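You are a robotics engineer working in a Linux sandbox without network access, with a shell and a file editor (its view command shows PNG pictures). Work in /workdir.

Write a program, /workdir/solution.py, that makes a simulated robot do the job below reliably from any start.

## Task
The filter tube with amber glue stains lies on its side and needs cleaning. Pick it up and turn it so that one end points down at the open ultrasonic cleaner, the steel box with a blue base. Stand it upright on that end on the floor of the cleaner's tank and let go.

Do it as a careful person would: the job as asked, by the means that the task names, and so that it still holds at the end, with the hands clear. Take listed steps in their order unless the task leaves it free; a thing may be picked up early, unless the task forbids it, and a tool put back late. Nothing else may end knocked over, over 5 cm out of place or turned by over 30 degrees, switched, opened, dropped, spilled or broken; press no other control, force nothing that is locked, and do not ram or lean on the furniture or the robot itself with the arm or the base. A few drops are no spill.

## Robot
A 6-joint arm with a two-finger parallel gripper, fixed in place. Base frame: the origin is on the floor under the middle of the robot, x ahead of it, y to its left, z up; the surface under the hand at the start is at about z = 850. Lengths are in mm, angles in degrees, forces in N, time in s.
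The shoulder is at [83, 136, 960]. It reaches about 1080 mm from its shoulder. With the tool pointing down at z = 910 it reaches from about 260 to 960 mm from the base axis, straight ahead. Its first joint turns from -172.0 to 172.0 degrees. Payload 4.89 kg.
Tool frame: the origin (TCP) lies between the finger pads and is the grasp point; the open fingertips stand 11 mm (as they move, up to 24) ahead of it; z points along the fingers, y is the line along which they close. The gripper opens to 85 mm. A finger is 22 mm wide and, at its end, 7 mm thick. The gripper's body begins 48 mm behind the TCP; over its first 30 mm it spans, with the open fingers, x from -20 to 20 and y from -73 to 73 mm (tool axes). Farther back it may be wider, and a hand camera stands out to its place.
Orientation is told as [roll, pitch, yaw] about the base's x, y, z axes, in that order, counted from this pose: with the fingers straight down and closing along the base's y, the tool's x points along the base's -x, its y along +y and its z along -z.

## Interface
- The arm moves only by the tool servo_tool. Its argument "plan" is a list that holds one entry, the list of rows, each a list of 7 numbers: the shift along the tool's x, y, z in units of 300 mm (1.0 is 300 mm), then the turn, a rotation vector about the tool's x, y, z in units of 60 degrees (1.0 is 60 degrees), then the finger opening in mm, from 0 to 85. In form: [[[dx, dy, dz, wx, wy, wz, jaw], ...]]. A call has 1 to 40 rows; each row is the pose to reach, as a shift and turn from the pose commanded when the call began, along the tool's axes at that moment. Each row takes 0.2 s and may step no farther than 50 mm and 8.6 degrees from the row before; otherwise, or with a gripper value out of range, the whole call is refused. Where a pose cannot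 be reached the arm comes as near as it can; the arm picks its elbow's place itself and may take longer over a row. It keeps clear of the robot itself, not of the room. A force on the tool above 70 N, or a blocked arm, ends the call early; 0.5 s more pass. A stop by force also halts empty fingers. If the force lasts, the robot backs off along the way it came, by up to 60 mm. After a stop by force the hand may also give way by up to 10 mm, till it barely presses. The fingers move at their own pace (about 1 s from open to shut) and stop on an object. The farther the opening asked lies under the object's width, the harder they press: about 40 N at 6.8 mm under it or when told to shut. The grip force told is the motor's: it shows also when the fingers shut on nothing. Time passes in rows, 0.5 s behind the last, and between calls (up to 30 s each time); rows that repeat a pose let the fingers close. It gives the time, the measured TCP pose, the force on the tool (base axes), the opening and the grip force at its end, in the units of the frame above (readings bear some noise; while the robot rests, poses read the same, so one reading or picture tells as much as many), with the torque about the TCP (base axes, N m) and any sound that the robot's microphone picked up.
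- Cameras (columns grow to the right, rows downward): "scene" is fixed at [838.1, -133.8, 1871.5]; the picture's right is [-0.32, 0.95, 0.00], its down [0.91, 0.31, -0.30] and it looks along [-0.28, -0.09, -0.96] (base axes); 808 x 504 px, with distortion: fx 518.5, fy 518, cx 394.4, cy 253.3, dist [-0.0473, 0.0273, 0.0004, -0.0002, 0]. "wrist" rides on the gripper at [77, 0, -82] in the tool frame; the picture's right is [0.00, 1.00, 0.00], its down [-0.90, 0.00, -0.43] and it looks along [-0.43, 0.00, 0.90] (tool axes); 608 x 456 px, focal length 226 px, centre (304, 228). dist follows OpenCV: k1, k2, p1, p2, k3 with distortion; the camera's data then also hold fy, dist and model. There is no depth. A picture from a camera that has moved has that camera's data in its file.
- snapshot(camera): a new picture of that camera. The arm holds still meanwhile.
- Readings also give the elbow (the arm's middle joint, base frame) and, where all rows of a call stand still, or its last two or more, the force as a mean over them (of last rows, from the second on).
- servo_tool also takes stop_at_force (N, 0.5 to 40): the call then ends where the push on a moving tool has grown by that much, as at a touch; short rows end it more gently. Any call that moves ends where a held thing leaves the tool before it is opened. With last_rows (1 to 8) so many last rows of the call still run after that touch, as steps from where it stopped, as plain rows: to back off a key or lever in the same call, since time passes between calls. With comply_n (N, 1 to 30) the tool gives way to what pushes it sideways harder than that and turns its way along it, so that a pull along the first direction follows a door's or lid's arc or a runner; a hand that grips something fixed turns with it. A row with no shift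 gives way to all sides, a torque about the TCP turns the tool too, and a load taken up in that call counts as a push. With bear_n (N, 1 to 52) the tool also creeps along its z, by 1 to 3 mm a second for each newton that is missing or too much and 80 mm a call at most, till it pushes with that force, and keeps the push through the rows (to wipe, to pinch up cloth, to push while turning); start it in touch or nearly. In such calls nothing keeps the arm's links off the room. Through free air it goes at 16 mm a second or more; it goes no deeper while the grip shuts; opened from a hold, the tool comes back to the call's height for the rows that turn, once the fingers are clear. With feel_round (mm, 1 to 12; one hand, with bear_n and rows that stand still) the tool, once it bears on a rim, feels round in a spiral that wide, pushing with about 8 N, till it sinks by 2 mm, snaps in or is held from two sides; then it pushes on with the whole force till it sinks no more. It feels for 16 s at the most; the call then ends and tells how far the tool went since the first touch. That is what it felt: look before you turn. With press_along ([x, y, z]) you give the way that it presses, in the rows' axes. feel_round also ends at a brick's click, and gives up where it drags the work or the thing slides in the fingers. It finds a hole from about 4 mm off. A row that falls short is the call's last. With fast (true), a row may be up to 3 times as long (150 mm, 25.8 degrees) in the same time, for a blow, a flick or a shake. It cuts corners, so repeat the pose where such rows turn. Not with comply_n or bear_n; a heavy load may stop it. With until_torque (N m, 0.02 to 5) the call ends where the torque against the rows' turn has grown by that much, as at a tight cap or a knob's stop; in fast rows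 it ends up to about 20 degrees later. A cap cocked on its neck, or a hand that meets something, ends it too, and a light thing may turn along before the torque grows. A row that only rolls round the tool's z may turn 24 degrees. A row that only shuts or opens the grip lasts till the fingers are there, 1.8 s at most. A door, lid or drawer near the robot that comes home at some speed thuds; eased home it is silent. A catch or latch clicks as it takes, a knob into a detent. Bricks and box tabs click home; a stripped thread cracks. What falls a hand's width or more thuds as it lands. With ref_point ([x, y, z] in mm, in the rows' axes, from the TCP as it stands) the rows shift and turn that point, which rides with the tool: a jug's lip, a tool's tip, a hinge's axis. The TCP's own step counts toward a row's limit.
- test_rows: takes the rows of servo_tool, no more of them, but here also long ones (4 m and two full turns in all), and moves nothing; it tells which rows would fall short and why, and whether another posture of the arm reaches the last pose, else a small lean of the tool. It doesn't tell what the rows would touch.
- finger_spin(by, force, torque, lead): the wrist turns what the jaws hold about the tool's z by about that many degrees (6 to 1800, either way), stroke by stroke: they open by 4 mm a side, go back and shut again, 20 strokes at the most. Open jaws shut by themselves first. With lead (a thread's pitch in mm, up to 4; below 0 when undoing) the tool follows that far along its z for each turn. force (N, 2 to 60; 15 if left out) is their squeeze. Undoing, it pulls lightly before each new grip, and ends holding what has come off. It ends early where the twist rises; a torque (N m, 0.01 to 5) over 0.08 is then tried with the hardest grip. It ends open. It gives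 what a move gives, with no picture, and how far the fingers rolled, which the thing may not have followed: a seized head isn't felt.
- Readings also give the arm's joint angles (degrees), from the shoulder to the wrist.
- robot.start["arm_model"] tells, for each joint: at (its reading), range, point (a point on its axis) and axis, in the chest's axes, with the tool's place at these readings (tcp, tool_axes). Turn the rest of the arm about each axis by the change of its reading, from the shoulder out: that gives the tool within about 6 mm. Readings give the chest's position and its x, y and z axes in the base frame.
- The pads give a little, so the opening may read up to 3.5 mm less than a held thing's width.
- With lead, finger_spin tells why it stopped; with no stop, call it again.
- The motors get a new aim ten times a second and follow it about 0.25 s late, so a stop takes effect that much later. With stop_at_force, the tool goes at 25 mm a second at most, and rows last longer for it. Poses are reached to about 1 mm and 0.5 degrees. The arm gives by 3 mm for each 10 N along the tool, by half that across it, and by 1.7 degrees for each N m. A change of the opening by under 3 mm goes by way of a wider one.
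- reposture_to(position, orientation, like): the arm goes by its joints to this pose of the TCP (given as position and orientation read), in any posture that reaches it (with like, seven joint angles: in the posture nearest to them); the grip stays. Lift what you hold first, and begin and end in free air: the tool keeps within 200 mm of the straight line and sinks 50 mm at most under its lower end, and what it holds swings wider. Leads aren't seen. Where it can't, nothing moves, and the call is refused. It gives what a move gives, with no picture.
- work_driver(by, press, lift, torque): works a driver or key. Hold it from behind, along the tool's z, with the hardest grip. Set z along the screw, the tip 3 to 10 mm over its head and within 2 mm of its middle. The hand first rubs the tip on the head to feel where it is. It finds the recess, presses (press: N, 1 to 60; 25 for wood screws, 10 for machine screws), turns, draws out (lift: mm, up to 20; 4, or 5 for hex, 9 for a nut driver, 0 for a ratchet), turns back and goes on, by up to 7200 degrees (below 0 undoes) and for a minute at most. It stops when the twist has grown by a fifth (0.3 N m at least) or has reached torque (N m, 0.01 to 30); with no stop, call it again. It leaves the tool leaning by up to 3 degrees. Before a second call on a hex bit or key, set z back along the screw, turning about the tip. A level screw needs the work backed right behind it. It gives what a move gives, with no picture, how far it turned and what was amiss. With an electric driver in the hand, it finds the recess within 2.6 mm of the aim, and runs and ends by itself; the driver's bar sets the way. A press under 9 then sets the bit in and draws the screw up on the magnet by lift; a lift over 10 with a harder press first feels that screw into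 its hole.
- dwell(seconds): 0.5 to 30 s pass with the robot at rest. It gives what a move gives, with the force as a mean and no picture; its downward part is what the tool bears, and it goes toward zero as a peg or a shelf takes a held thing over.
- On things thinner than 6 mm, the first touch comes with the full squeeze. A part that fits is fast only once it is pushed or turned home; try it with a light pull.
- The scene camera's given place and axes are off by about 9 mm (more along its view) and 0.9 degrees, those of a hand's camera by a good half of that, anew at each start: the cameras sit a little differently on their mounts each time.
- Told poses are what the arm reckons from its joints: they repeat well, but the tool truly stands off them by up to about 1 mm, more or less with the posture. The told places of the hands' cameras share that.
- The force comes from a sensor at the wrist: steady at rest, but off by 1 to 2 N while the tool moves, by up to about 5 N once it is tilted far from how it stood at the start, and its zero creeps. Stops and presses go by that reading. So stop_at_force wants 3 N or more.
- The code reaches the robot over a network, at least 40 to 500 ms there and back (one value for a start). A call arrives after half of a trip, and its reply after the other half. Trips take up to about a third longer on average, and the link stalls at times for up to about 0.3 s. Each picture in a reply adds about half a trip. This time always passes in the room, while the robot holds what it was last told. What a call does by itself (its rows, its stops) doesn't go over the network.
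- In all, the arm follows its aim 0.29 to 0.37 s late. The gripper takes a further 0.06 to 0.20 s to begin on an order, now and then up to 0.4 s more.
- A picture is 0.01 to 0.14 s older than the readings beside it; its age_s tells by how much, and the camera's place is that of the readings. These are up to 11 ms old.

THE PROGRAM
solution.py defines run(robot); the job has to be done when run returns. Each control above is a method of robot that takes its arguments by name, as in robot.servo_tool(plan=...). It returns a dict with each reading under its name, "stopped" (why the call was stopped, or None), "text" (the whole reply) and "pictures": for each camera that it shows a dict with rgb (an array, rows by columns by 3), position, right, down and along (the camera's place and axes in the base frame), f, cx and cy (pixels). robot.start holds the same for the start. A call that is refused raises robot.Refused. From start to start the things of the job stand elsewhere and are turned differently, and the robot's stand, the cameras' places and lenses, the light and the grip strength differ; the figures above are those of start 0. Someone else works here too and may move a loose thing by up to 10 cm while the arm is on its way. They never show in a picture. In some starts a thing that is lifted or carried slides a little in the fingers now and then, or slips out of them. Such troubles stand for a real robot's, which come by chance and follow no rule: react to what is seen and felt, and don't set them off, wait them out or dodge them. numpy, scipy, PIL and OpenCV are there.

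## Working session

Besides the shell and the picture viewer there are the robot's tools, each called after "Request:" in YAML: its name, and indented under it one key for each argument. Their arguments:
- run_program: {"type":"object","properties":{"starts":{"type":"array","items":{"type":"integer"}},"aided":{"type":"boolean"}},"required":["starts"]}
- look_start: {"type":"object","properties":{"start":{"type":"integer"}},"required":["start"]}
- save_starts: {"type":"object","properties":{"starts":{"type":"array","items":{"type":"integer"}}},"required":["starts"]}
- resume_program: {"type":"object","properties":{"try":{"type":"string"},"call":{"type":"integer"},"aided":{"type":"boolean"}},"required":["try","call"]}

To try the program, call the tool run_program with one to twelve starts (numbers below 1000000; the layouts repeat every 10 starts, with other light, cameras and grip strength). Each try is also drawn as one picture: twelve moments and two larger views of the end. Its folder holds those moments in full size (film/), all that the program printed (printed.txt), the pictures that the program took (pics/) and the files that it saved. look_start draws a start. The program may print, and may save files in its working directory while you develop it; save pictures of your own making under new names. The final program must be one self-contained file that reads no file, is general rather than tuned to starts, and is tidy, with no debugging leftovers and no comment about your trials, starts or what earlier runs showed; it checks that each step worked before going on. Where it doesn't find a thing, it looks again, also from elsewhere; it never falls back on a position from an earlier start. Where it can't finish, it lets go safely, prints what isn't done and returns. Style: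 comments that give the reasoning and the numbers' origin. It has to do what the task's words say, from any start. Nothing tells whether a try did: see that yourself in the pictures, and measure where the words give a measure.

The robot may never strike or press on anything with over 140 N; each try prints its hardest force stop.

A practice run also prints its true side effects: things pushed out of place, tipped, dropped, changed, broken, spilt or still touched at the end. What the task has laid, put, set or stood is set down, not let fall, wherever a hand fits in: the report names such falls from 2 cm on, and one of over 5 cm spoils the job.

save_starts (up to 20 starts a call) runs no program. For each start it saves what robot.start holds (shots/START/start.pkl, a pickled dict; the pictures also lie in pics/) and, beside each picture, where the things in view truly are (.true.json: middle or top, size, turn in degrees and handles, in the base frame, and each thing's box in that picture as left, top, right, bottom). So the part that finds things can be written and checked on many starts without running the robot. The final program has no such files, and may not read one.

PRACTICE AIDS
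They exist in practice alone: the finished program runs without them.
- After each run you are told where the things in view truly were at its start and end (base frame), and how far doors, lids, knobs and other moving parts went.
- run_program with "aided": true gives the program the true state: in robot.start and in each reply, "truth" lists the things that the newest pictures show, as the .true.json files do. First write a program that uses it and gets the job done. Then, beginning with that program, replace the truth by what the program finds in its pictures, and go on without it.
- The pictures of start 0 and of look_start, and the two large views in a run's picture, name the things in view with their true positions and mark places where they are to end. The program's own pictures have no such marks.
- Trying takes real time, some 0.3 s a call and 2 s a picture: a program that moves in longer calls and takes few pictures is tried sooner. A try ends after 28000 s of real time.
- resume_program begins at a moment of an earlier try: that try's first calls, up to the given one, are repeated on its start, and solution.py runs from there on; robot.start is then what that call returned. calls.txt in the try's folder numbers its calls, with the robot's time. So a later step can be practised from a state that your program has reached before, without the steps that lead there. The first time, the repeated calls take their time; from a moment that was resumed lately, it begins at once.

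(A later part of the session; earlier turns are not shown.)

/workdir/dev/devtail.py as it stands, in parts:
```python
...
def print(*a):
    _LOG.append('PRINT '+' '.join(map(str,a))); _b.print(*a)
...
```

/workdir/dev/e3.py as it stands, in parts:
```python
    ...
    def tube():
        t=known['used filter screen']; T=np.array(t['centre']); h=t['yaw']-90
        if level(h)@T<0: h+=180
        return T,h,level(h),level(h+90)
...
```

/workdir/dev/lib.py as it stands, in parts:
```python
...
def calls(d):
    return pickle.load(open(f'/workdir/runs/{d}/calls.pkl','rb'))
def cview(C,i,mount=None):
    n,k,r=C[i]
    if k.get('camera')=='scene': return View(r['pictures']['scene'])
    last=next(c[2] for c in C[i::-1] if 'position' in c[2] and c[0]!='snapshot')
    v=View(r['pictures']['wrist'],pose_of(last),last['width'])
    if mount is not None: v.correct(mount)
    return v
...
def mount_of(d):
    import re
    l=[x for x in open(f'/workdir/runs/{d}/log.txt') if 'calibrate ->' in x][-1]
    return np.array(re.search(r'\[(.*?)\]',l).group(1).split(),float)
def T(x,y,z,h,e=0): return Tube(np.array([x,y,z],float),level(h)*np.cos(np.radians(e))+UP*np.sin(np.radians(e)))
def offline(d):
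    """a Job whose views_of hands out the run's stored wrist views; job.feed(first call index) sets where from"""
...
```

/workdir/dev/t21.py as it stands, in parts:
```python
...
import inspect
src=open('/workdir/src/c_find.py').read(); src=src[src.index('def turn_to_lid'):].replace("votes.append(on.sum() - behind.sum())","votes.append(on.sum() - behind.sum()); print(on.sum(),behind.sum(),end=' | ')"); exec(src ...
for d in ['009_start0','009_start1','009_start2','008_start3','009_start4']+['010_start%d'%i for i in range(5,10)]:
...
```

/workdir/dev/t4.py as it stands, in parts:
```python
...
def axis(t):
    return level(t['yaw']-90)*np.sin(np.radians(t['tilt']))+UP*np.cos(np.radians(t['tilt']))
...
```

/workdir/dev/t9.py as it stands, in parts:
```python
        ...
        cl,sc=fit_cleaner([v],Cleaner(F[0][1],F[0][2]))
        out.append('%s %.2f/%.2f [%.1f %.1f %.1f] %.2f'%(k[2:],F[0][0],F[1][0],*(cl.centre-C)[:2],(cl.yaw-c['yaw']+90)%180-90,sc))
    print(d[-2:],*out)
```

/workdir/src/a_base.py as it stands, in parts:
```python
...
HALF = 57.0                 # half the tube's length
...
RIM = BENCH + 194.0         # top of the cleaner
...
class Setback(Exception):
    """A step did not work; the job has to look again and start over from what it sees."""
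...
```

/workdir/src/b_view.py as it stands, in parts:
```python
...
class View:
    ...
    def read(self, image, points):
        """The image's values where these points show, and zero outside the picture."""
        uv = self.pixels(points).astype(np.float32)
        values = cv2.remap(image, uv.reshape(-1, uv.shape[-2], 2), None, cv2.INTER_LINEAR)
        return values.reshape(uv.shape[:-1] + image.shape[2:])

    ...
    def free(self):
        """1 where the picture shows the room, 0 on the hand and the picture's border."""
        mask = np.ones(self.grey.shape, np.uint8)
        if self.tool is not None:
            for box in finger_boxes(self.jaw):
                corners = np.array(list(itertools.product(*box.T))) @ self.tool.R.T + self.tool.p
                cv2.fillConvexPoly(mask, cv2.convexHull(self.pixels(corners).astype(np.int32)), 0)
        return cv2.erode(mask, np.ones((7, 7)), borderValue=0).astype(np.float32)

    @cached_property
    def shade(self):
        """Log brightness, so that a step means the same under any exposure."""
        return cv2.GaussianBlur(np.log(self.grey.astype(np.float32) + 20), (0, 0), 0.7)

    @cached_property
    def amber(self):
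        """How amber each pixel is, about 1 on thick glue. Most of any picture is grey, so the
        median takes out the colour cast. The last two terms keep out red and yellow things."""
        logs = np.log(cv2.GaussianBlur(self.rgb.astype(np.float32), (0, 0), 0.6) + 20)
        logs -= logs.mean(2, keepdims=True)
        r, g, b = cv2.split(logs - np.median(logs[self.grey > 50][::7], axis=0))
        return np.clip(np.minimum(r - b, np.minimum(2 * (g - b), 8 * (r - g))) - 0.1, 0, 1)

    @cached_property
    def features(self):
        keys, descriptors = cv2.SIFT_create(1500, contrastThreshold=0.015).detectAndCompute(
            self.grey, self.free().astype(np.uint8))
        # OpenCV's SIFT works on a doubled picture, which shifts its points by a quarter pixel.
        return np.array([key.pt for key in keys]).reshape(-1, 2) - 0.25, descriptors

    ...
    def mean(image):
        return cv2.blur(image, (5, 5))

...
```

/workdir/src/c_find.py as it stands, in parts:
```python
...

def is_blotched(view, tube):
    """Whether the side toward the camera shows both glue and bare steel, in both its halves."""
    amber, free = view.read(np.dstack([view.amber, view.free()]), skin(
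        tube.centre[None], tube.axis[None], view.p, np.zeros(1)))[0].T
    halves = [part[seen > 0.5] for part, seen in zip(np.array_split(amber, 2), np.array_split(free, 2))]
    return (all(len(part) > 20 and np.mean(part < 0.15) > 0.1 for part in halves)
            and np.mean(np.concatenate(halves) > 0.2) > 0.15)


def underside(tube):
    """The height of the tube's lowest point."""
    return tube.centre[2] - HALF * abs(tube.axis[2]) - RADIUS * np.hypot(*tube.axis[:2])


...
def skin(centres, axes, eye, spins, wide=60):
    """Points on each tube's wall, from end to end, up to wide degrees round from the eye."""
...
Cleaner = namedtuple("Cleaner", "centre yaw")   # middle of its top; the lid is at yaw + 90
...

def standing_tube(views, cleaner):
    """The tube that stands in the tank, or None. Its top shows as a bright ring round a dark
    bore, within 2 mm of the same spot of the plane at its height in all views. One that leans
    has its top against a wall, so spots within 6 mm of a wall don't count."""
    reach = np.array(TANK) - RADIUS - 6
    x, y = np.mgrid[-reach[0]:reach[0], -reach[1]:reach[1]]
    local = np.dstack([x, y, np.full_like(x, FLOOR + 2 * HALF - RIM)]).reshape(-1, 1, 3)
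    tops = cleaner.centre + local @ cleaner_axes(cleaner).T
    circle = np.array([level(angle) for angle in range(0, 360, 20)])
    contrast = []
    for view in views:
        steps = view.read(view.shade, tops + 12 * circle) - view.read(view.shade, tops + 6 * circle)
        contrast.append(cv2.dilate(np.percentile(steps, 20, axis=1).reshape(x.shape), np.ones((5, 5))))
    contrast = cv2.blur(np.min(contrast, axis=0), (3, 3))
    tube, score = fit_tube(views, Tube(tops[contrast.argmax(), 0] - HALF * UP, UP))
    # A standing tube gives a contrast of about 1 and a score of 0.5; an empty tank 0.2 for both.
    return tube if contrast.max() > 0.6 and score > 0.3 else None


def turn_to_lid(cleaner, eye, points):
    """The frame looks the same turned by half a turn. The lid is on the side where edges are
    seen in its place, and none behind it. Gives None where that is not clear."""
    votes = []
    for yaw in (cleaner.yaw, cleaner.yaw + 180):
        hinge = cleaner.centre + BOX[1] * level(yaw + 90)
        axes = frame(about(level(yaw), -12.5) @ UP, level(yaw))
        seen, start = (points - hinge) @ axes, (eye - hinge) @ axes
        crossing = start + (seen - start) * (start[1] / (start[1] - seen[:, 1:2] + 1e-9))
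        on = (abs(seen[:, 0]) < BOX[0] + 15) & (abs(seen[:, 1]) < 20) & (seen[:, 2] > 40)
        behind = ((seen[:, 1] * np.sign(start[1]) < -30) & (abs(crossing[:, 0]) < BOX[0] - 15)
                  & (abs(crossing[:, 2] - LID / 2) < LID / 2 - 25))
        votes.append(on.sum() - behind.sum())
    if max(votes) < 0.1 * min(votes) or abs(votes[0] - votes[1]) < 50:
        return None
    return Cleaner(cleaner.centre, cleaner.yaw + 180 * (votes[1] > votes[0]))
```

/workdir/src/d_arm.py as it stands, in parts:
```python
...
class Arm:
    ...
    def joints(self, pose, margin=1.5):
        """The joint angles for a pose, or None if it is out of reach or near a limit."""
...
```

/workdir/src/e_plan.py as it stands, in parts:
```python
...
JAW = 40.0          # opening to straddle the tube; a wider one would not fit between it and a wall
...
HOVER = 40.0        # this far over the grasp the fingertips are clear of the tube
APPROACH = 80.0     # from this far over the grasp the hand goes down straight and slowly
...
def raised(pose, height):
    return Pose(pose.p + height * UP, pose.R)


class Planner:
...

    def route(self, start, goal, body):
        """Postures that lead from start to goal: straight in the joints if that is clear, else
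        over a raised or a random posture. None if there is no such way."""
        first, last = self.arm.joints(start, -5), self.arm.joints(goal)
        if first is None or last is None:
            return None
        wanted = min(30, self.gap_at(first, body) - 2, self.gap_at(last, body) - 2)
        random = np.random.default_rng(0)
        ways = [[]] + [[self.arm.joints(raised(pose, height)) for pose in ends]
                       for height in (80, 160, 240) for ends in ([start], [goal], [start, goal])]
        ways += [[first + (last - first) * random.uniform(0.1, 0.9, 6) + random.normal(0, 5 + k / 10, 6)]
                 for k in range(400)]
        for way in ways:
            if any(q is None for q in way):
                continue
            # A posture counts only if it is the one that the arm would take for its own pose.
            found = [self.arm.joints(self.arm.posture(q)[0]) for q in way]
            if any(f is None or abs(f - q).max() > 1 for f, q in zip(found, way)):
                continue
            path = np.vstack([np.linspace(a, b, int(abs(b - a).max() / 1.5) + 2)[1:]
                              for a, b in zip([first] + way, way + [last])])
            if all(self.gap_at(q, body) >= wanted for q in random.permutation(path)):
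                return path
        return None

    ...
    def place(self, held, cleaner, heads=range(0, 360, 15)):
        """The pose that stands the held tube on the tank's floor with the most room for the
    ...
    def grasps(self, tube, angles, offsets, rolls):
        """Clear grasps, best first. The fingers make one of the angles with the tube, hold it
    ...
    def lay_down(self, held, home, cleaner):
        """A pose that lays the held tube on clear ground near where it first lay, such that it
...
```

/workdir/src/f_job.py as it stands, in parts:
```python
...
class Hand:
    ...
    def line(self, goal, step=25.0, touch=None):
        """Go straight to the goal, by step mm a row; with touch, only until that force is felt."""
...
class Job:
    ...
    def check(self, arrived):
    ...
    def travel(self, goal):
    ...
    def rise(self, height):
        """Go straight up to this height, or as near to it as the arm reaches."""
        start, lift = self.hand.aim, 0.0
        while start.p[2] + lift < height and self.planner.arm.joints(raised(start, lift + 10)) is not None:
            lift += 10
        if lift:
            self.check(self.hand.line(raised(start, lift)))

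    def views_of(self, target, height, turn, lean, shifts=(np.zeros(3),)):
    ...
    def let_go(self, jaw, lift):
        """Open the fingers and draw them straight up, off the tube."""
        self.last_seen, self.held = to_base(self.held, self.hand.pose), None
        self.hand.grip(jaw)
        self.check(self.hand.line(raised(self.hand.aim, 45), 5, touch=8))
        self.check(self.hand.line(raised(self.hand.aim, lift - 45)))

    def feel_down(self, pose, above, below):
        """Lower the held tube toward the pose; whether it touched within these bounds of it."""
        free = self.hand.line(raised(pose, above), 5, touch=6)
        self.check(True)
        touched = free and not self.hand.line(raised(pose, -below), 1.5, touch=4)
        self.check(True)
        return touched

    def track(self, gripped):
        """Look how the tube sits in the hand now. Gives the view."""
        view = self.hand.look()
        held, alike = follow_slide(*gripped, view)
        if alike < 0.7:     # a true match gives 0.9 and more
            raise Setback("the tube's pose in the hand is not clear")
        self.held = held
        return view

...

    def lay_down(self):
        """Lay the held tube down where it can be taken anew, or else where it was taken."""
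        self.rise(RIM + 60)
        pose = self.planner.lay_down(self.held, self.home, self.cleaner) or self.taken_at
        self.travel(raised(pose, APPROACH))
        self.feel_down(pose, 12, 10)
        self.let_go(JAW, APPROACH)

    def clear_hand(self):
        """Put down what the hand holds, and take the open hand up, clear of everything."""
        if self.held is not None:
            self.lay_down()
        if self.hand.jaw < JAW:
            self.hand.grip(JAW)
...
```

```bash
cd /workdir && python - <<'E'
import re
def sub(f,a,b):
    s=open(f).read(); assert s.count(a)==1,(f,a,s.count(a)); open(f,'w').write(s.replace(a,b))
sub('src/b_view.py','''    @cached_property
    def amber(self):
        """How amber each pixel is, about 1 on thick glue. Most of any picture is grey, so the
        median takes out the colour cast. The last two terms keep out red and yellow things."""
        logs = np.log(cv2.GaussianBlur(self.rgb.astype(np.float32), (0, 0), 0.6) + 20)
        logs -= logs.mean(2, keepdims=True)
        r, g, b = cv2.split(logs - np.median(logs[self.grey > 50][::7], axis=0))
''','''    @cached_property
    def tint(self):
        """Log colours, zero on grey. Most of any picture is grey, so its median is the cast."""
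        logs = np.log(cv2.GaussianBlur(self.rgb.astype(np.float32), (0, 0), 0.6) + 20)
        logs -= logs.mean(2, keepdims=True)
        return logs - np.median(logs[self.grey > 50][::7], axis=0)

    @cached_property
    def amber(self):
        """How amber each pixel is, about 1 on thick glue. The last two terms keep out red and
        yellow things."""
        r, g, b = cv2.split(self.tint)
''')
s=open('src/c_find.py').read(); a=s.index('def is_blotched'); b=s.index('def underside')
open('src/c_find.py','w').write(s[:a]+'''def is_blotched(view, tube):
    """Whether glue shows on both flanks and bare steel toward both ends. On the tube each of
    these covers a quarter or more; the edge of a coloured thing lacks one of them."""
    wall = skin(tube.centre[None], tube.axis[None], view.p, np.zeros(1)).reshape(-1, 13, 3)
    glue, steel = [view.read(np.float32(mask) * view.free(), wall)
                   for mask in (view.amber > 0.2, np.ptp(view.tint, axis=2) < 0.2)]
    parts = np.array_split(glue, 2, axis=1) + np.array_split(steel, 2)
    return min(part.mean() for part in parts) > 0.1


'''+s[b:])
sub('src/e_plan.py','''    def route(self, start, goal, body):''','''    def highest(self, pose, lift):
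        """The pose raised by up to lift, as far as the arm reaches."""
        steps = itertools.takewhile(lambda step: self.arm.joints(raised(pose, step)) is not None,
                                    np.arange(10, lift + 10, 10))
        return raised(pose, max(steps, default=0))

    def route(self, start, goal, body):''')
sub('src/f_job.py','''        start, lift = self.hand.aim, 0.0
        while start.p[2] + lift < height and self.planner.arm.joints(raised(start, lift + 10)) is not None:
            lift += 10
        if lift:
            self.check(self.hand.line(raised(start, lift)))
''','''        top = self.planner.highest(self.hand.aim, height - self.hand.aim.p[2])
        if top.p[2] > self.hand.aim.p[2]:
            self.check(self.hand.line(top))
''')
sub('src/f_job.py','''        if alike < 0.7:     # a true match gives 0.9 and more
            raise Setback("the tube's pose in the hand is not clear")
''','''        # A true match gives 0.9 and more. With less, the tube has swung far round the pads.
        if alike < 0.7:
            self.put_down(self.taken_at)
            raise Setback("the tube turned too far in the fingers")
''')
sub('src/f_job.py','''    def lay_down(self):
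        """Lay the held tube down where it can be taken anew, or else where it was taken."""
        self.rise(RIM + 60)
        pose = self.planner.lay_down(self.held, self.home, self.cleaner) or self.taken_at
        self.travel(raised(pose, APPROACH))
        self.feel_down(pose, 12, 10)
        self.let_go(JAW, APPROACH)

    def clear_hand(self):
        """Put down what the hand holds, and take the open hand up, clear of everything."""
        if self.held is not None:
            self.lay_down()
''','''    def put_down(self, pose):
        """Put the tube down, feeling the way from so high that it might hang from the pads."""
        self.rise(RIM + 60)
        self.travel(self.planner.highest(pose, 2 * HALF + 20))
        self.feel_down(pose, 12, 10)
        self.let_go(JAW, APPROACH)

    def clear_hand(self):
        """Put down what the hand holds, and take the open hand up, clear of everything."""
        if self.held is not None:
            better = self.planner.lay_down(self.held, self.home, self.cleaner)
            self.put_down(better or self.taken_at)
''')
sub('src/f_job.py','''        self.check(self.hand.line(raised(self.hand.aim, 45), 5, touch=8))
        self.check(self.hand.line(raised(self.hand.aim, lift - 45)))
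''','''        top = self.hand.aim.p[2] + lift
        self.check(self.hand.line(self.planner.highest(self.hand.aim, HOVER), 5, touch=8))
        self.rise(top)
''')
E
sed -i "s/^_wrap.*//" dev/devtail.py; grep -n "let_go" src/f_job.py; dev/build.sh dev && cd dev && cat > t30.py <<'E'
from lib import *
import re
for d in sorted(os.listdir('../runs')):
    if d<'011' or not os.path.exists(f'../runs/{d}/calls.pkl'): continue
    L=open(f'../runs/{d}/log.txt').read().split('\n')
    S=[(n,l) for n,l in enumerate(L) if 'study -> T' in l]
    C=calls(d); m=mount_of(d); out=[]
    for n,l in S:
        x=[float(q) for q in re.findall(r'-?\d+\.\d*',l)[:5]]
        I=[int(k.split()[0]) for k in L[:n] if 'snap wrist' in k][-5:]
        out.append(bool(is_blotched(cview(C,I[0],m),T(*x))))
    print(d,out,end='; ')
E
python t30.py
```

```text
290:    def let_go(self, jaw, lift):
337:                    return self.let_go(RELEASE, OVER)
347:        self.let_go(JAW, APPROACH)
1390 solution.py
011_start12 [True, True, True, True, True, True, True, True, True]; 011_start22 [True, True]; 011_start6 [True]; 012_start10 [True]; 012_start11 [True]; 012_start13 [True]; 012_start32 [True]; 013_start19 [True, True]; 013_start42 [True, True]; 014_start20 [True, True, True]; 014_start21 [True, True]; 014_start24 [True, False, False]; 014_start26 [True, True, True, True]; 
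```

Request:
run_program:
  starts: [100,101,102,103,104,105,106,107,108,109]
  aided: true

```text
start 100: the program ran to its end; ended at 174 s after 88 calls; force stops 0; side effects: none; picture: runs/015_start100/film.png
truly, at the start (base frame, mm): used filter screen middle [562.0, -506.0, 868.0], turned 45.0 degrees; counter zero key middle [450.0, -349.0, 912.0], slid to -0.0 (shut 0.0, open 2.0); encoder wheel crank middle [526.0, -314.0, 914.0], turned to 0.0 degrees (shut 0.0, open 360.0); pulse counter plug middle [394.0, -182.0, 950.0], turned 45.0 degrees; wine-red-ring seal kit middle [212.0, -566.0, 859.0], turned 45.0 degrees; pulse counter cord middle [394.0, -237.0, 867.0]; nozzle case lid middle [382.0, -681.0, 869.0], turned to -0.0 degrees (shut 0.0, open 170.0); cleaning wire tube middle [381.0, -681.0, 865.0], turned 2.0 degrees; solenoid coil middle [296.0, -694.0, 864.0], turned 48.0 degrees; nozzle case middle [381.0, -681.0, 856.0], turned 47.0 degrees; glue nozzle middle [381.0, -680.0, 857.0], turned 47.0 degrees; steel parts tray middle [601.0, -467.0, 859.0], turned 45.0 degrees; nozzle case lid middle [348.0, -720.0, 869.0], turned to -0.0 degrees (shut 0.0, open 170.0); used strainer disc middle [614.0, -433.0, 855.0], turned 45.0 degrees; cleaning wire tube middle [347.0, -719.0, 865.0], turned 2.0 degrees; solenoid coil middle [261.0, -707.0, 864.0], turned 52.0 degrees
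truly, at the end (base frame, mm): used filter screen middle [846.0, -42.0, 1003.0], turned -29.0 degrees; cleaner lid middle [802.0, 36.0, 1132.0], turned to 105.0 degrees (shut 0.0, open 105.0); ultrasonic cleaner middle [851.0, -62.0, 947.0], turned 27.0 degrees; coil test key middle [686.0, -177.0, 900.0], slid to -0.0 (shut 0.0, open 2.0); cleaner timer dial middle [850.0, -174.0, 892.0], turned to 0.0 degrees (shut 0.0, open 180.0); coil tester middle [643.0, -191.0, 888.0], turned 45.0 degrees; coil tester plug middle [493.0, -83.0, 950.0], turned 45.0 degrees
truly, parts that move: counter zero key slides from 0 (shut) to 2 (open) mm: -0 at the start, -0 to -0 on the way, -0 at the end; encoder wheel crank turns from 0 (shut) to 360 (open) degrees: 0 at the start, 0 to 0 on the way, 0 at the end; nozzle case lid turns from 0 (shut) to 170 (open) degrees: -0 at the start, -0 to -0 on the way, -0 at the end; nozzle case lid turns from 0 (shut) to 170 (open) degrees: -0 at the start, -0 to -0 on the way, -0 at the end; cleaner lid turns from 0 (shut) to 105 (open) degrees: 105 at the start, 105 to 105 on the way, 105 at the end; coil test key slides from 0 (shut) to 2 (open) mm: -0 at the start, -0 to -0 on the way, -0 at the end; cleaner timer dial turns from 0 (shut) to 180 (open) degrees: 0 at the start, 0 to 0 on the way, 0 at the end; needle case lid turns from 0 (shut) to 170 (open) degrees: -0 at the start, -0 to -0 on the way, -0 at the end
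Setback: the tube is not where it was.
Done: the tube stands upright on the floor of the cleaner's tank.

start 101: the program ran to its end; ended at 129 s after 63 calls; force stops 0; side effects: none; picture: runs/015_start101/film.png
truly, at the start (base frame, mm): used filter screen middle [526.0, -542.0, 868.0], turned 45.0 degrees; coil tester plug middle [458.0, -119.0, 950.0], turned 45.0 degrees; pulse counter plug middle [359.0, -218.0, 950.0], turned 45.0 degrees; coil tester cord middle [494.0, -161.0, 865.0]; encoder wheel crank middle [490.0, -349.0, 914.0], turned to 0.0 degrees (shut 0.0, open 360.0); coil test key middle [651.0, -212.0, 900.0], slid to -0.0 (shut 0.0, open 2.0); coil tester middle [608.0, -226.0, 888.0], turned 45.0 degrees; pulse counter cord middle [359.0, -272.0, 867.0]; cleaner timer dial middle [691.0, -102.0, 892.0], turned to 0.0 degrees (shut 0.0, open 180.0); counter zero key middle [415.0, -384.0, 912.0], slid to -0.0 (shut 0.0, open 2.0); ultrasonic cleaner plug middle [691.0, 115.0, 950.0], turned 45.0 degrees
truly, at the end (base frame, mm): used filter screen middle [800.0, -83.0, 1003.0], turned -63.0 degrees; cleaner lid middle [889.0, -15.0, 1132.0], turned to 105.0 degrees (shut 0.0, open 105.0); ultrasonic cleaner middle [801.0, -83.0, 947.0], turned -52.0 degrees; coil test key middle [651.0, -212.0, 900.0], slid to -0.0 (shut 0.0, open 2.0); cleaner start key middle [774.0, -187.0, 894.0], slid to -0.0 (shut 0.0, open 2.0); cleaner timer dial middle [691.0, -102.0, 892.0], turned to 0.0 degrees (shut 0.0, open 180.0); coil tester middle [608.0, -226.0, 888.0], turned 45.0 degrees; coil tester plug middle [458.0, -119.0, 950.0], turned 45.0 degrees; ultrasonic cleaner plug middle [691.0, 115.0, 950.0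], turned 45.0 degrees; sponge middle [877.0, -269.0, 866.0]; wire basket middle [750.0, -382.0, 897.0], turned 45.0 degrees; encoder wheel crank middle [490.0, -349.0, 914.0], turned to 0.0 degrees (shut 0.0, open 360.0); coil tester cord middle [494.0, -161.0, 865.0]; ultrasonic cleaner cord middle [769.0, 60.0, 866.0]; filter housing cap middle [1008.0, -364.0, 965.0], turned 45.0 degrees; pulse counter plug middle [359.0, -218.0, 950.0], turned 45.0 degrees
truly, parts that move: encoder wheel crank turns from 0 (shut) to 360 (open) degrees: 0 at the start, 0 to 0 on the way, 0 at the end; coil test key slides from 0 (shut) to 2 (open) mm: -0 at the start, -0 to -0 on the way, -0 at the end; cleaner timer dial turns from 0 (shut) to 180 (open) degrees: 0 at the start, 0 to 0 on the way, 0 at the end; counter zero key slides from 0 (shut) to 2 (open) mm: -0 at the start, -0 to -0 on the way, -0 at the end; cleaner lid turns from 0 (shut) to 105 (open) degrees: 105 at the start, 105 to 105 on the way, 105 at the end; cleaner start key slides from 0 (shut) to 2 (open) mm: -0 at the start, -0 to -0 on the way, -0 at the end; nozzle case lid turns from 0 (shut) to 170 (open) degrees: -0 at the start, -0 to -0 on the way, -0 at the end; needle case lid turns from 0 (shut) to 170 (open) degrees: -0 at the start, -0 to -0 on the way, -0 at the end
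Done: the tube stands upright on the floor of the cleaner's tank.

start 102: the program ran to its end; ended at 135 s after 62 calls; force stops 0; side effects: none; picture: runs/015_start102/film.png
truly, at the start (base frame, mm): used filter screen middle [805.0, -561.0, 868.0], turned 90.0 degrees; cleaner lid middle [556.0, -72.0, 1132.0], turned to 105.0 degrees (shut 0.0, open 105.0); coil tester plug middle [458.0, -310.0, 950.0], turned 90.0 degrees; pulse counter plug middle [458.0, -450.0, 950.0], turned 90.0 degrees; coil tester cord middle [514.0, -315.0, 865.0]; coil test key middle [660.0, -240.0, 900.0], slid to -0.0 (shut 0.0, open 2.0); coil tester middle [640.0, -280.0, 888.0], turned 90.0 degrees; ultrasonic cleaner plug middle [458.0, 20.0, 950.0], turned 90.0 degrees; encoder wheel crank middle [644.0, -450.0, 914.0], turned to 0.0 degrees (shut 0.0, open 360.0); ultrasonic cleaner cord middle [522.0, -43.0, 867.0]; ultrasonic cleaner middle [620.0, 18.0, 947.0], turned 145.0 degrees; pulse counter cord middle [497.0, -488.0, 867.0]; counter zero key middle [615.0, -528.0, 912.0], slid to -0.0 (shut 0.0, open 2.0)
truly, at the end (base frame, mm): used filter screen middle [619.0, 20.0, 1003.0], turned 157.0 degrees; cleaner lid middle [556.0, -72.0, 1132.0], turned to 105.0 degrees (shut 0.0, open 105.0); ultrasonic cleaner plug middle [458.0, 20.0, 950.0], turned 90.0 degrees; ultrasonic cleaner middle [620.0, 18.0, 947.0], turned 145.0 degrees; coil tester plug middle [458.0, -310.0, 950.0], turned 90.0 degrees; coil test key middle [660.0, -240.0, 900.0], slid to -0.0 (shut 0.0, open 2.0)
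truly, parts that move: cleaner lid turns from 0 (shut) to 105 (open) degrees: 105 at the start, 105 to 105 on the way, 105 at the end; coil test key slides from 0 (shut) to 2 (open) mm: -0 at the start, -0 to -0 on the way, -0 at the end; encoder wheel crank turns from 0 (shut) to 360 (open) degrees: 0 at the start, 0 to 0 on the way, 0 at the end; counter zero key slides from 0 (shut) to 2 (open) mm: -0 at the start, -0 to -0 on the way, -0 at the end; nozzle case lid turns from 0 (shut) to 170 (open) degrees: -0 at the start, -0 to -0 on the way, -0 at the end; needle case lid turns from 0 (shut) to 170 (open) degrees: -0 at the start, -0 to -0 on the way, -0 at the end; gauge plunger slides from 0 (shut) to 25 (open) mm: -0 at the start, -0 to -0 on the way, -0 at the end; nozzle case lid turns from 0 (shut) to 170 (open) degrees: -0 at the start, -0 to -0 on the way, -0 at the end
Done: the tube stands upright on the floor of the cleaner's tank.

start 103: the program ran to its end; ended at 188 s after 87 calls; force stops 0; side effects: none; picture: runs/015_start103/film.png
truly, at the start (base frame, mm): used filter screen middle [455.0, -542.0, 868.0], turned 45.0 degrees; cleaner lid middle [709.0, 48.0, 1132.0], turned to 105.0 degrees (shut 0.0, open 105.0); ultrasonic cleaner plug middle [621.0, 114.0, 950.0], turned 45.0 degrees; coil tester plug middle [387.0, -119.0, 950.0], turned 45.0 degrees; ultrasonic cleaner cord middle [638.0, 49.0, 865.0]
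truly, at the end (base frame, mm): used filter screen middle [789.0, -28.0, 1003.0], turned 148.0 degrees; cleaner lid middle [709.0, 48.0, 1132.0], turned to 105.0 degrees (shut 0.0, open 105.0); ultrasonic cleaner middle [788.0, -30.0, 947.0], turned 45.0 degrees; coil test key middle [580.0, -212.0, 900.0], slid to -0.0 (shut 0.0, open 2.0); ultrasonic cleaner plug middle [621.0, 114.0, 950.0], turned 45.0 degrees; air pump knob middle [1050.0, -251.0, 1042.0], slid to -0.0 (shut 0.0, open 60.0)
truly, parts that move: cleaner lid turns from 0 (shut) to 105 (open) degrees: 105 at the start, 105 to 105 on the way, 105 at the end; coil test key slides from 0 (shut) to 2 (open) mm: -0 at the start, -0 to -0 on the way, -0 at the end; encoder wheel crank turns from 0 (shut) to 360 (open) degrees: 0 at the start, 0 to 0 on the way, 0 at the end; gauge plunger slides from 0 (shut) to 25 (open) mm: -0 at the start, -0 to -0 on the way, -0 at the end; cleaner timer dial turns from 0 (shut) to 180 (open) degrees: 0 at the start, 0 to 0 on the way, 0 at the end; counter zero key slides from 0 (shut) to 2 (open) mm: -0 at the start, -0 to -0 on the way, -0 at the end; nozzle case lid turns from 0 (shut) to 170 (open) degrees: -0 at the start, -0 to -0 on the way, -0 at the end; needle case lid turns from 0 (shut) to 170 (open) degrees: -0 at the start, -0 to -0 on the way, -0 at the end
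Setback: the tube is not where it was.
Done: the tube stands upright on the floor of the cleaner's tank.

start 104: the program ran to its end; ended at 124 s after 63 calls; force stops 0; side effects: none; picture: runs/015_start104/film.png
truly, at the start (base frame, mm): used filter screen middle [491.0, -506.0, 868.0], turned 45.0 degrees; coil tester plug middle [423.0, -83.0, 950.0], turned 45.0 degrees; ultrasonic cleaner plug middle [656.0, 150.0, 950.0], turned 45.0 degrees; pulse counter plug middle [324.0, -182.0, 950.0], turned 45.0 degrees; coil tester cord middle [459.0, -126.0, 865.0]
truly, at the end (base frame, mm): used filter screen middle [832.0, 14.0, 1003.0], turned -51.0 degrees; cleaner lid middle [904.0, 100.0, 1132.0], turned to 105.0 degrees (shut 0.0, open 105.0); ultrasonic cleaner middle [832.0, 17.0, 947.0], turned -41.0 degrees; cleaner start key middle [826.0, -90.0, 894.0], slid to -0.0 (shut 0.0, open 2.0); cleaner timer dial middle [727.0, -24.0, 892.0], turned to 0.0 degrees (shut 0.0, open 180.0); coil test key middle [615.0, -177.0, 900.0], slid to -0.0 (shut 0.0, open 2.0); ultrasonic cleaner plug middle [656.0, 150.0, 950.0], turned 45.0 degrees; sponge middle [841.0, -233.0, 866.0]; coil tester middle [573.0, -191.0, 888.0], turned 45.0 degrees; air pump knob middle [1085.0, -216.0, 1042.0], slid to -0.0 (shut 0.0, open 60.0); parts brush middle [962.0, -113.0, 867.0], turned 37.0 degrees; filter housing cap middle [972.0, -329.0, 965.0], turned 45.0 degrees; ultrasonic cleaner cord middle [761.0, 134.0, 868.0]; coil tester plug middle [423.0, -83.0, 950.0], turned 45.0 degrees; wire basket middle [714.0, -346.0, 897.0], turned 45.0 degrees
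truly, parts that move: coil test key slides from 0 (shut) to 2 (open) mm: -0 at the start, -0 to -0 on the way, -0 at the end; encoder wheel crank turns from 0 (shut) to 360 (open) degrees: 0 at the start, 0 to 0 on the way, 0 at the end; cleaner lid turns from 0 (shut) to 105 (open) degrees: 105 at the start, 105 to 105 on the way, 105 at the end; cleaner timer dial turns from 0 (shut) to 180 (open) degrees: 0 at the start, 0 to 0 on the way, 0 at the end; cleaner start key slides from 0 (shut) to 2 (open) mm: -0 at the start, -0 to -0 on the way, -0 at the end; counter zero key slides from 0 (shut) to 2 (open) mm: -0 at the start, -0 to -0 on the way, -0 at the end; nozzle case lid turns from 0 (shut) to 170 (open) degrees: -0 at the start, -0 to -0 on the way, -0 at the end; needle case lid turns from 0 (shut) to 170 (open) degrees: -0 at the start, -0 to -0 on the way, -0 at the end
Done: the tube stands upright on the floor of the cleaner's tank.

start 105: the program ran to its end; ended at 149 s after 65 calls; force stops 0; side effects: none; picture: runs/015_start105/film.png
truly, at the start (base frame, mm): used filter screen middle [491.0, -506.0, 868.0], turned 45.0 degrees; counter zero key middle [380.0, -349.0, 912.0], slid to -0.0 (shut 0.0, open 2.0); pulse counter plug middle [324.0, -182.0, 950.0], turned 45.0 degrees; encoder wheel crank middle [455.0, -314.0, 914.0], turned to 0.0 degrees (shut 0.0, open 360.0); pulse counter cord middle [324.0, -237.0, 867.0]; coil tester plug middle [423.0, -83.0, 950.0], turned 45.0 degrees; wine-red-ring seal kit middle [141.0, -566.0, 859.0], turned 45.0 degrees; steel parts tray middle [530.0, -467.0, 859.0], turned 45.0 degrees
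truly, at the end (base frame, mm): used filter screen middle [793.0, -24.0, 1003.0], turned -18.0 degrees; cleaner lid middle [687.0, 4.0, 1132.0], turned to 105.0 degrees (shut 0.0, open 105.0); ultrasonic cleaner middle [794.0, -22.0, 947.0], turned 76.0 degrees; coil test key middle [615.0, -177.0, 900.0], slid to -0.0 (shut 0.0, open 2.0); cleaner timer dial middle [878.0, -96.0, 892.0], turned to 0.0 degrees (shut 0.0, open 180.0); ultrasonic cleaner plug middle [656.0, 150.0, 950.0], turned 45.0 degrees; coil tester middle [573.0, -191.0, 888.0], turned 45.0 degrees; coil tester plug middle [423.0, -83.0, 950.0], turned 45.0 degrees
truly, parts that move: counter zero key slides from 0 (shut) to 2 (open) mm: -0 at the start, -0 to -0 on the way, -0 at the end; encoder wheel crank turns from 0 (shut) to 360 (open) degrees: 0 at the start, 0 to 0 on the way, 0 at the end; cleaner lid turns from 0 (shut) to 105 (open) degrees: 105 at the start, 105 to 105 on the way, 105 at the end; coil test key slides from 0 (shut) to 2 (open) mm: -0 at the start, -0 to -0 on the way, -0 at the end; gauge plunger slides from 0 (shut) to 25 (open) mm: -0 at the start, -0 to -0 on the way, -0 at the end; cleaner timer dial turns from 0 (shut) to 180 (open) degrees: 0 at the start, 0 to 0 on the way, 0 at the end; nozzle case lid turns from 0 (shut) to 170 (open) degrees: -0 at the start, -0 to -0 on the way, -0 at the end; needle case lid turns from 0 (shut) to 170 (open) degrees: -0 at the start, -0 to -0 on the way, -0 at the end
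Done: the tube stands upright on the floor of the cleaner's tank.

start 106: the program ran to its end; ended at 133 s after 63 calls; force stops 0; side effects: none; picture: runs/015_start106/film.png
truly, at the start (base frame, mm): used filter screen middle [805.0, 39.0, 868.0], turned 90.0 degrees; pulse counter plug middle [458.0, 150.0, 950.0], turned 90.0 degrees; coil tester plug middle [458.0, 290.0, 950.0], turned 90.0 degrees; pulse counter cord middle [496.0, 112.0, 867.0]; counter zero key middle [615.0, 72.0, 912.0], slid to -0.0 (shut 0.0, open 2.0); encoder wheel crank middle [643.0, 150.0, 914.0], turned to 0.0 degrees (shut 0.0, open 360.0); coil tester cord middle [514.0, 285.0, 865.0]; coil tester middle [640.0, 320.0, 888.0], turned 90.0 degrees; coil test key middle [660.0, 360.0, 900.0], slid to -0.0 (shut 0.0, open 2.0)
truly, at the end (base frame, mm): used filter screen middle [676.0, 643.0, 1003.0], turned -64.0 degrees; cleaner lid middle [765.0, 709.0, 1132.0], turned to 105.0 degrees (shut 0.0, open 105.0); ultrasonic cleaner middle [676.0, 643.0, 947.0], turned -53.0 degrees; coil test key middle [660.0, 360.0, 900.0], slid to -0.0 (shut 0.0, open 2.0); cleaner timer dial middle [565.0, 625.0, 892.0], turned to 0.0 degrees (shut 0.0, open 180.0); ultrasonic cleaner plug middle [458.0, 620.0, 950.0], turned 90.0 degrees; ultrasonic cleaner cord middle [583.0, 692.0, 891.0]; sponge middle [860.0, 480.0, 866.0]; coil tester middle [640.0, 320.0, 888.0], turned 90.0 degrees; air pump knob middle [1020.0, 665.0, 1042.0], slid to -0.0 (shut 0.0, open 60.0); parts brush middle [860.0, 650.0, 867.0], turned 82.0 degrees; filter housing cap middle [1020.0, 505.0, 965.0], turned 90.0 degrees; coil tester plug middle [458.0, 290.0, 950.0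], turned 90.0 degrees; wire basket middle [850.0, 310.0, 897.0], turned 90.0 degrees
truly, parts that move: counter zero key slides from 0 (shut) to 2 (open) mm: -0 at the start, -0 to -0 on the way, -0 at the end; encoder wheel crank turns from 0 (shut) to 360 (open) degrees: 0 at the start, 0 to 0 on the way, 0 at the end; coil test key slides from 0 (shut) to 2 (open) mm: -0 at the start, -0 to -0 on the way, -0 at the end; cleaner start key slides from 0 (shut) to 2 (open) mm: -0 at the start, -0 to -0 on the way, -0 at the end; cleaner timer dial turns from 0 (shut) to 180 (open) degrees: 0 at the start, 0 to 0 on the way, 0 at the end; cleaner lid turns from 0 (shut) to 105 (open) degrees: 104.9 at the start, 104.9 to 105 on the way, 105 at the end; nozzle case lid turns from 0 (shut) to 170 (open) degrees: -0 at the start, -0 to -0 on the way, -0 at the end; needle case lid turns from 0 (shut) to 170 (open) degrees: -0 at the start, -0 to -0 on the way, -0 at the end
Done: the tube stands upright on the floor of the cleaner's tank.

start 107: the program ran to its end; ended at 129 s after 63 calls; force stops 0; side effects: none; picture: runs/015_start107/film.png
truly, at the start (base frame, mm): used filter screen middle [561.0, -506.0, 868.0], turned 45.0 degrees; counter zero key middle [450.0, -349.0, 912.0], slid to -0.0 (shut 0.0, open 2.0); pulse counter plug middle [394.0, -182.0, 950.0], turned 45.0 degrees; encoder wheel crank middle [526.0, -314.0, 914.0], turned to 0.0 degrees (shut 0.0, open 360.0); pulse counter cord middle [394.0, -237.0, 867.0]; wine-red-ring seal kit middle [212.0, -566.0, 859.0], turned 45.0 degrees; nozzle case lid middle [382.0, -681.0, 869.0], turned to -0.0 degrees (shut 0.0, open 170.0); cleaning wire tube middle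 [381.0, -681.0, 865.0], turned 2.0 degrees; solenoid coil middle [296.0, -694.0, 864.0], turned 48.0 degrees; nozzle case middle [381.0, -681.0, 856.0], turned 47.0 degrees; glue nozzle middle [380.0, -680.0, 857.0], turned 47.0 degrees; steel parts tray middle [601.0, -467.0, 859.0], turned 45.0 degrees; used strainer disc middle [614.0, -433.0, 855.0], turned 45.0 degrees; nozzle case lid middle [348.0, -720.0, 869.0], turned to -0.0 degrees (shut 0.0, open 170.0); cleaning wire tube middle [347.0, -719.0, 865.0], turned 2.0 degrees; solenoid coil middle [261.0, -707.0, 864.0], turned 51.0 degrees
truly, at the end (base frame, mm): used filter screen middle [779.0, -53.0, 1003.0], turned -61.0 degrees; cleaner lid middle [707.0, 35.0, 1132.0], turned to 105.0 degrees (shut 0.0, open 105.0); ultrasonic cleaner middle [779.0, -49.0, 947.0], turned 41.0 degrees; coil test key middle [686.0, -177.0, 900.0], slid to -0.0 (shut 0.0, open 2.0); coil tester plug middle [493.0, -83.0, 950.0], turned 45.0 degrees; cleaner timer dial middle [804.0, -158.0, 892.0], turned to 0.0 degrees (shut 0.0, open 180.0); coil tester middle [643.0, -191.0, 888.0], turned 45.0 degrees; encoder wheel crank middle [526.0, -314.0, 914.0], turned to 0.0 degrees (shut 0.0, open 360.0); pulse counter plug middle [394.0, -182.0, 950.0], turned 45.0 degrees
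truly, parts that move: counter zero key slides from 0 (shut) to 2 (open) mm: -0 at the start, -0 to -0 on the way, -0 at the end; encoder wheel crank turns from 0 (shut) to 360 (open) degrees: 0 at the start, 0 to 0 on the way, 0 at the end; nozzle case lid turns from 0 (shut) to 170 (open) degrees: -0 at the start, -0 to -0 on the way, -0 at the end; nozzle case lid turns from 0 (shut) to 170 (open) degrees: -0 at the start, -0 to -0 on the way, -0 at the end; cleaner lid turns from 0 (shut) to 105 (open) degrees: 105 at the start, 105 to 105 on the way, 105 at the end; coil test key slides from 0 (shut) to 2 (open) mm: -0 at the start, -0 to -0 on the way, -0 at the end; cleaner timer dial turns from 0 (shut) to 180 (open) degrees: 0 at the start, 0 to 0 on the way, 0 at the end; needle case lid turns from 0 (shut) to 170 (open) degrees: -0 at the start, -0 to -0 on the way, -0 at the end
Done: the tube stands upright on the floor of the cleaner's tank.

start 108: the program ran to its end; ended at 127 s after 63 calls; force stops 0; side effects: none; picture: runs/015_start108/film.png
truly, at the start (base frame, mm): used filter screen middle [705.0, -61.0, 868.0], turned 90.0 degrees; counter zero key middle [515.0, -28.0, 912.0], slid to -0.0 (shut 0.0, open 2.0); wine-red-ring seal kit middle [500.0, -350.0, 859.0], turned 90.0 degrees; solenoid coil middle [650.0, -382.0, 864.0], turned 93.0 degrees; nozzle case lid middle [701.0, -311.0, 869.0], turned to -0.0 degrees (shut 0.0, open 170.0); encoder wheel crank middle [543.0, 50.0, 914.0], turned to 0.0 degrees (shut 0.0, open 360.0); cleaning wire tube middle [701.0, -312.0, 865.0], turned 47.0 degrees; pulse counter plug middle [358.0, 50.0, 950.0], turned 90.0 degrees; nozzle case middle [701.0, -312.0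, 856.0], turned 92.0 degrees; glue nozzle middle [700.0, -312.0, 857.0], turned 92.0 degrees; nozzle case lid middle [705.0, -363.0, 869.0], turned to -0.0 degrees (shut 0.0, open 170.0); solenoid coil middle [635.0, -415.0, 864.0], turned 97.0 degrees; cleaning wire tube middle [704.0, -363.0, 865.0], turned 47.0 degrees; nozzle case middle [704.0, -363.0, 856.0], turned 92.0 degrees; glue nozzle middle [703.0, -363.0, 857.0], turned 92.0 degrees; pulse counter cord middle [396.0, 12.0, 867.0]
truly, at the end (base frame, mm): used filter screen middle [570.0, 553.0, 1003.0], turned -20.0 degrees; cleaner lid middle [462.0, 573.0, 1132.0], turned to 105.0 degrees (shut 0.0, open 105.0); ultrasonic cleaner middle [571.0, 553.0, 947.0], turned 80.0 degrees; cleaner timer dial middle [659.0, 484.0, 892.0], turned to 0.0 degrees (shut 0.0, open 180.0); coil test key middle [560.0, 260.0, 900.0], slid to -0.0 (shut 0.0, open 2.0); air pump knob middle [920.0, 565.0, 1042.0], slid to -0.0 (shut 0.0, open 60.0); cleaner start key middle [666.0, 603.0, 894.0], slid to -0.0 (shut 0.0, open 2.0)
truly, parts that move: counter zero key slides from 0 (shut) to 2 (open) mm: -0 at the start, -0 to -0 on the way, -0 at the end; nozzle case lid turns from 0 (shut) to 170 (open) degrees: -0 at the start, -0 to -0 on the way, -0 at the end; encoder wheel crank turns from 0 (shut) to 360 (open) degrees: 0 at the start, 0 to 0 on the way, 0 at the end; nozzle case lid turns from 0 (shut) to 170 (open) degrees: -0 at the start, -0 to -0 on the way, -0 at the end; nozzle case lid turns from 0 (shut) to 170 (open) degrees: -0 at the start, -0 to -0 on the way, -0 at the end; coil test key slides from 0 (shut) to 2 (open) mm: -0 at the start, -0 to -0 on the way, -0 at the end; cleaner lid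 turns from 0 (shut) to 105 (open) degrees: 105 at the start, 105 to 105 on the way, 105 at the end; cleaner timer dial turns from 0 (shut) to 180 (open) degrees: 0 at the start, 0 to 0 on the way, 0 at the end
Done: the tube stands upright on the floor of the cleaner's tank.

start 109: the program ran to its end; ended at 175 s after 87 calls; force stops 0; side effects: none; picture: runs/015_start109/film.png
truly, at the start (base frame, mm): used filter screen middle [754.0, 385.0, 868.0], turned 135.0 degrees; cleaner lid middle [295.0, 551.0, 1134.0], turned to 100.0 degrees (shut 0.0, open 105.0); ultrasonic cleaner plug middle [98.0, 550.0, 950.0], turned 135.0 degrees; ultrasonic cleaner middle [248.0, 643.0, 947.0], turned -153.0 degrees; ultrasonic cleaner cord middle [217.0, 552.0, 868.0]; coil tester plug middle [331.0, 317.0, 950.0], turned 135.0 degrees; coil test key middle [424.0, 509.0, 900.0], slid to -0.0 (shut 0.0, open 2.0); coil tester cord middle [374.0, 353.0, 865.0]; coil tester middle [438.0, 467.0, 888.0], turned 135.0 degrees; pulse counter plug middle [430.0, 218.0, 950.0], turned 135.0 degrees
truly, at the end (base frame, mm): used filter screen middle [238.0, 653.0, 1003.0], turned 132.0 degrees; cleaner lid middle [295.0, 551.0, 1134.0], turned to 100.1 degrees (shut 0.0, open 105.0); ultrasonic cleaner middle [248.0, 643.0, 947.0], turned -153.0 degrees; coil tester plug middle [331.0, 317.0, 950.0], turned 135.0 degrees; coil test key middle [424.0, 509.0, 900.0], slid to -0.0 (shut 0.0, open 2.0); ultrasonic cleaner plug middle [98.0, 550.0, 950.0], turned 135.0 degrees; coil tester middle [438.0, 467.0, 888.0], turned 135.0 degrees; ultrasonic cleaner cord middle [217.0, 552.0, 868.0]
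truly, parts that move: cleaner lid turns from 0 (shut) to 105 (open) degrees: 100 at the start, 100 to 100.1 on the way, 100.1 at the end; coil test key slides from 0 (shut) to 2 (open) mm: -0 at the start, -0 to -0 on the way, -0 at the end; encoder wheel crank turns from 0 (shut) to 360 (open) degrees: 0 at the start, 0 to 0 on the way, 0 at the end; counter zero key slides from 0 (shut) to 2 (open) mm: -0 at the start, -0 to -0 on the way, -0 at the end; nozzle case lid turns from 0 (shut) to 170 (open) degrees: -0 at the start, -0 to -0 on the way, -0 at the end; needle case lid turns from 0 (shut) to 170 (open) degrees: -0 at the start, -0 to -0 on the way, -0 at the end; nozzle case lid turns from 0 (shut) to 170 (open) degrees: -0 at the start, -0 to -0 on the way, -0 at the end; nozzle case lid turns from 0 (shut) to 170 (open) degrees: -0 at the start, -0 to -0 on the way, -0 at the end
Setback: the tube is not where it was.
Done: the tube stands upright on the floor of the cleaner's tank.
```

```bash
cd /workdir && cat > dev/margins.py <<'E'
import sys,re,glob
for f in sorted(sum([glob.glob(f'/workdir/runs/{p}*/log.txt') for p in sys.argv[1:]],[])):
    L=open(f).read().split('\n'); last=lambda l: re.findall(r'(-?\d+\.\d+)\)',l)[-1]
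    st=[[last(k) for k in L[:n] if 'fit_tube' in k][-1] for n,l in enumerate(L) if 'study -> T' in l]
    conf=[last(l) for n,l in enumerate(L) if 'fit_tube' in l and 'snap' in L[n-1] and 'e90' not in l]
    fs=[last(l) for l in L if 'follow_slide' in l]; fc=[last(l) for l in L if 'fit_cleaner' in l]
    sc=[l.split('((')[1][:4] for l in L if 'spot_cleaners' in l and '((' in l]
    sd=[last(l) for l in L if 'fit_tube' in l and 'e90' in l]
    gap=[last(l) for l in L if 'place ->' in l and 'inf' not in l][-1:]
    print(f.split('/')[-2][4:],'study',*st,'conf',*conf,'slide',*fs,'spotC',*sc,'fitC',*fc,'stand',*sd,'gap',*gap)
E
python dev/margins.py 015
```

```text
start100 study 0.68 0.59 conf 0.32 0.68 0.76 0.70 slide 1.00 0.92 0.92 spotC 0.66 0.66 0.91 fitC 0.60 0.59 0.61 stand 0.38 gap 6.50
start101 study 0.71 conf 0.78 0.72 0.78 slide 0.99 0.93 spotC 0.97 0.96 0.88 fitC 0.53 0.58 stand 0.37 gap 12.52
start102 study 0.65 conf 0.72 0.77 0.71 slide 0.99 0.96 spotC 0.98 0.98 0.79 fitC 0.50 0.51 stand 0.41 gap 11.00
start103 study 0.70 0.64 conf 0.35 0.68 0.69 0.67 slide 0.99 0.92 spotC 0.94 0.94 0.91 fitC 0.61 0.57 stand 0.43 gap 8.78
start104 study 0.74 conf 0.79 0.75 0.80 slide 0.99 0.93 spotC 0.92 0.92 0.94 fitC 0.63 0.60 stand 0.37 gap 11.53
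start105 study 0.77 conf 0.82 0.77 0.78 slide 0.98 0.92 0.93 spotC 0.99 0.99 0.90 fitC 0.62 0.50 0.55 stand 0.34 gap 14.95
start106 study 0.74 conf 0.80 0.76 0.76 slide 1.00 0.93 spotC 0.92 0.92 0.87 fitC 0.68 0.57 stand 0.38 gap 10.52
start107 study 0.82 conf 0.88 0.83 0.87 slide 0.99 0.89 spotC 0.91 0.91 0.97 fitC 0.76 0.60 stand 0.46 gap 8.75
start108 study 0.66 conf 0.73 0.71 0.73 slide 0.99 0.91 spotC 0.99 0.99 0.99 fitC 0.62 0.52 stand 0.42 gap 8.56
start109 study 0.75 0.66 conf 0.28 0.73 0.72 0.70 slide 0.99 0.95 spotC 0.66 0.65 0.85 fitC 0.54 0.57 stand 0.46 gap 2.76
```

```bash
cd /workdir/dev && cat > t31.py <<'E'
from lib import *
import inspect
src=open('../src/c_find.py').read(); a=src.index('def standing_tube'); b=src.index('def turn_to_lid')
exec(src[a:b].replace('return tube if contrast.max() > 0.6 and score > 0.3 else None','return contrast.max(),score'))
import re
out=[]
for d in sorted(os.listdir('../runs')):
    if d<'011' or not os.path.exists(f'../runs/{d}/calls.pkl'): continue
    L=open(f'../runs/{d}/log.txt').read().split('\n'); C=calls(d); m=mount_of(d)
    x=[float(q) for q in re.findall(r'-?\d+\.\d*',[l for l in L if 'turn_to_lid -> C' in l][-1])[:4]]; c=Cleaner(np.array(x[:3]),x[3])
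    for n,l in enumerate(L):
        if 'standing_tube' in l:
            I=[int(k.split()[0]) for k in L[:n] if 'snap wrist' in k][-2:]
            out.append('%s %.2f/%.2f'%(d[4:],*standing_tube([cview(C,i,m) for i in I],c)))
            if 'None' in l: out[-1]+='(no)'; break
    I=[int(k.split()[0]) for k in L if 'snap wrist' in k][4:7:2]
    out[-1]+=' empty %.2f/%.2f'%standing_tube([cview(C,i,m) for i in I],c)
print('; '.join(out))
E
python t31.py; cat > t32.py <<'E'
from lib import *
for d in ['015_start100','015_start109','015_start108']:
    job=offline(d); P=job.planner; c=job.cleaner; seen={}
    for g in P.grasps(job.last_seen,(58,54,62,66,48,42),(42,46),(0,)):
        k=(round(90-np.degrees(np.arcsin(abs(g.held.axis[2])))),round(g.held.centre@g.held.axis),int(np.sign(g.held.axis[0])))
        if k not in seen: seen[k]='%.1f|%.1f'%(g.score,P.place(g.held,c,c.yaw+np.arange(0,360,15))[1])
    print(d,seen)
E
python t32.py
```

```text
015_start100 {(66, 42, 1): '9.8|3.4', (66, 46, 1): '9.4|3.8', (66, 42, -1): '5.8|3.4', (66, 46, -1): '5.4|3.8', (62, 42, 1): '4.4|3.8', (62, 42, -1): '0.4|3.8'}
015_start109 {(58, 42, 1): '13.7|2.5', (58, 46, 1): '13.2|3.8', (62, 42, 1): '12.5|2.4', (62, 46, 1): '12.1|3.6', (66, 42, 1): '11.3|-0.1', (66, 46, 1): '10.9|0.6', (54, 42, 1): '10.8|4.0', (54, 46, 1): '9.9|6.2', (66, 42, -1): '3.2|-0.1', (48, 42, 1): '2.6|3.6', (48, 46, 1): '0.1|6.1', (66, 46, -1): '0.0|1.4', (62, 42, -1): '-8.3|1.2'}
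015_start108 {(58, 42, 1): '12.2|4.3', (58, 46, 1): '11.8|7.2', (62, 42, 1): '11.0|3.8', (62, 46, 1): '10.6|5.1', (66, 42, 1): '9.8|3.4', (54, 42, 1): '9.6|6.2', (66, 46, 1): '9.4|3.8', (54, 46, 1): '9.2|8.8', (58, 42, -1): '8.2|4.3', (62, 42, -1): '7.0|3.8', (58, 46, -1): '6.0|7.2', (54, 42, -1): '5.6|6.2', (66, 46, -1): '5.4|3.8', (54, 46, -1): '5.2|8.8', (62, 46, -1): '4.8|5.1', (48, 42, 1): '4.6|8.8', (66, 42, -1): '4.0|3.4', (48, 46, 1): '2.3|8.9', (48, 42, -1): '0.6|12.5', (48, 46, -1): '-1.7|13.1'}Traceback (most recent call last):
  File "/workdir/dev/t31.py", line 17, in <module>
    out[-1]+=' empty %.2f/%.2f'%standing_tube([cview(C,i,m) for i in I],c)
    ~~~^^^^
IndexError: list index out of range
```

```bash
cd /workdir/dev && sed -i "s/if d<'011' or/if d<'012' or d=='014_start24' or/" t31.py && python t31.py
```

```text
start10 0.92/0.48 empty 0.02/0.07; start11 1.10/0.42 empty 0.01/0.01; start13 1.02/0.43 empty 0.02/0.04; start32 0.76/0.40 empty 0.07/0.19; start19 1.00/0.46 empty 0.02/0.11; start42 0.77/0.33 empty 0.01/0.10; start20 1.03/0.47 empty 0.02/0.14; start21 0.06/0.10(no) empty 0.01/0.05; start26 1.08/0.46 empty 0.00/0.02; start100 0.89/0.38 empty 0.02/0.04; start101 1.02/0.36 empty 0.03/0.16; start102 0.78/0.41 empty 0.00/0.01; start103 1.00/0.43 empty 0.01/0.03; start104 1.16/0.37 empty 0.00/0.04; start105 0.85/0.34 empty 0.02/0.08; start106 0.94/0.38 empty 0.01/0.15; start107 0.92/0.46 empty 0.07/0.17; start108 0.92/0.42 empty 0.01/0.02; start109 0.99/0.46 empty 0.04/0.06
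```

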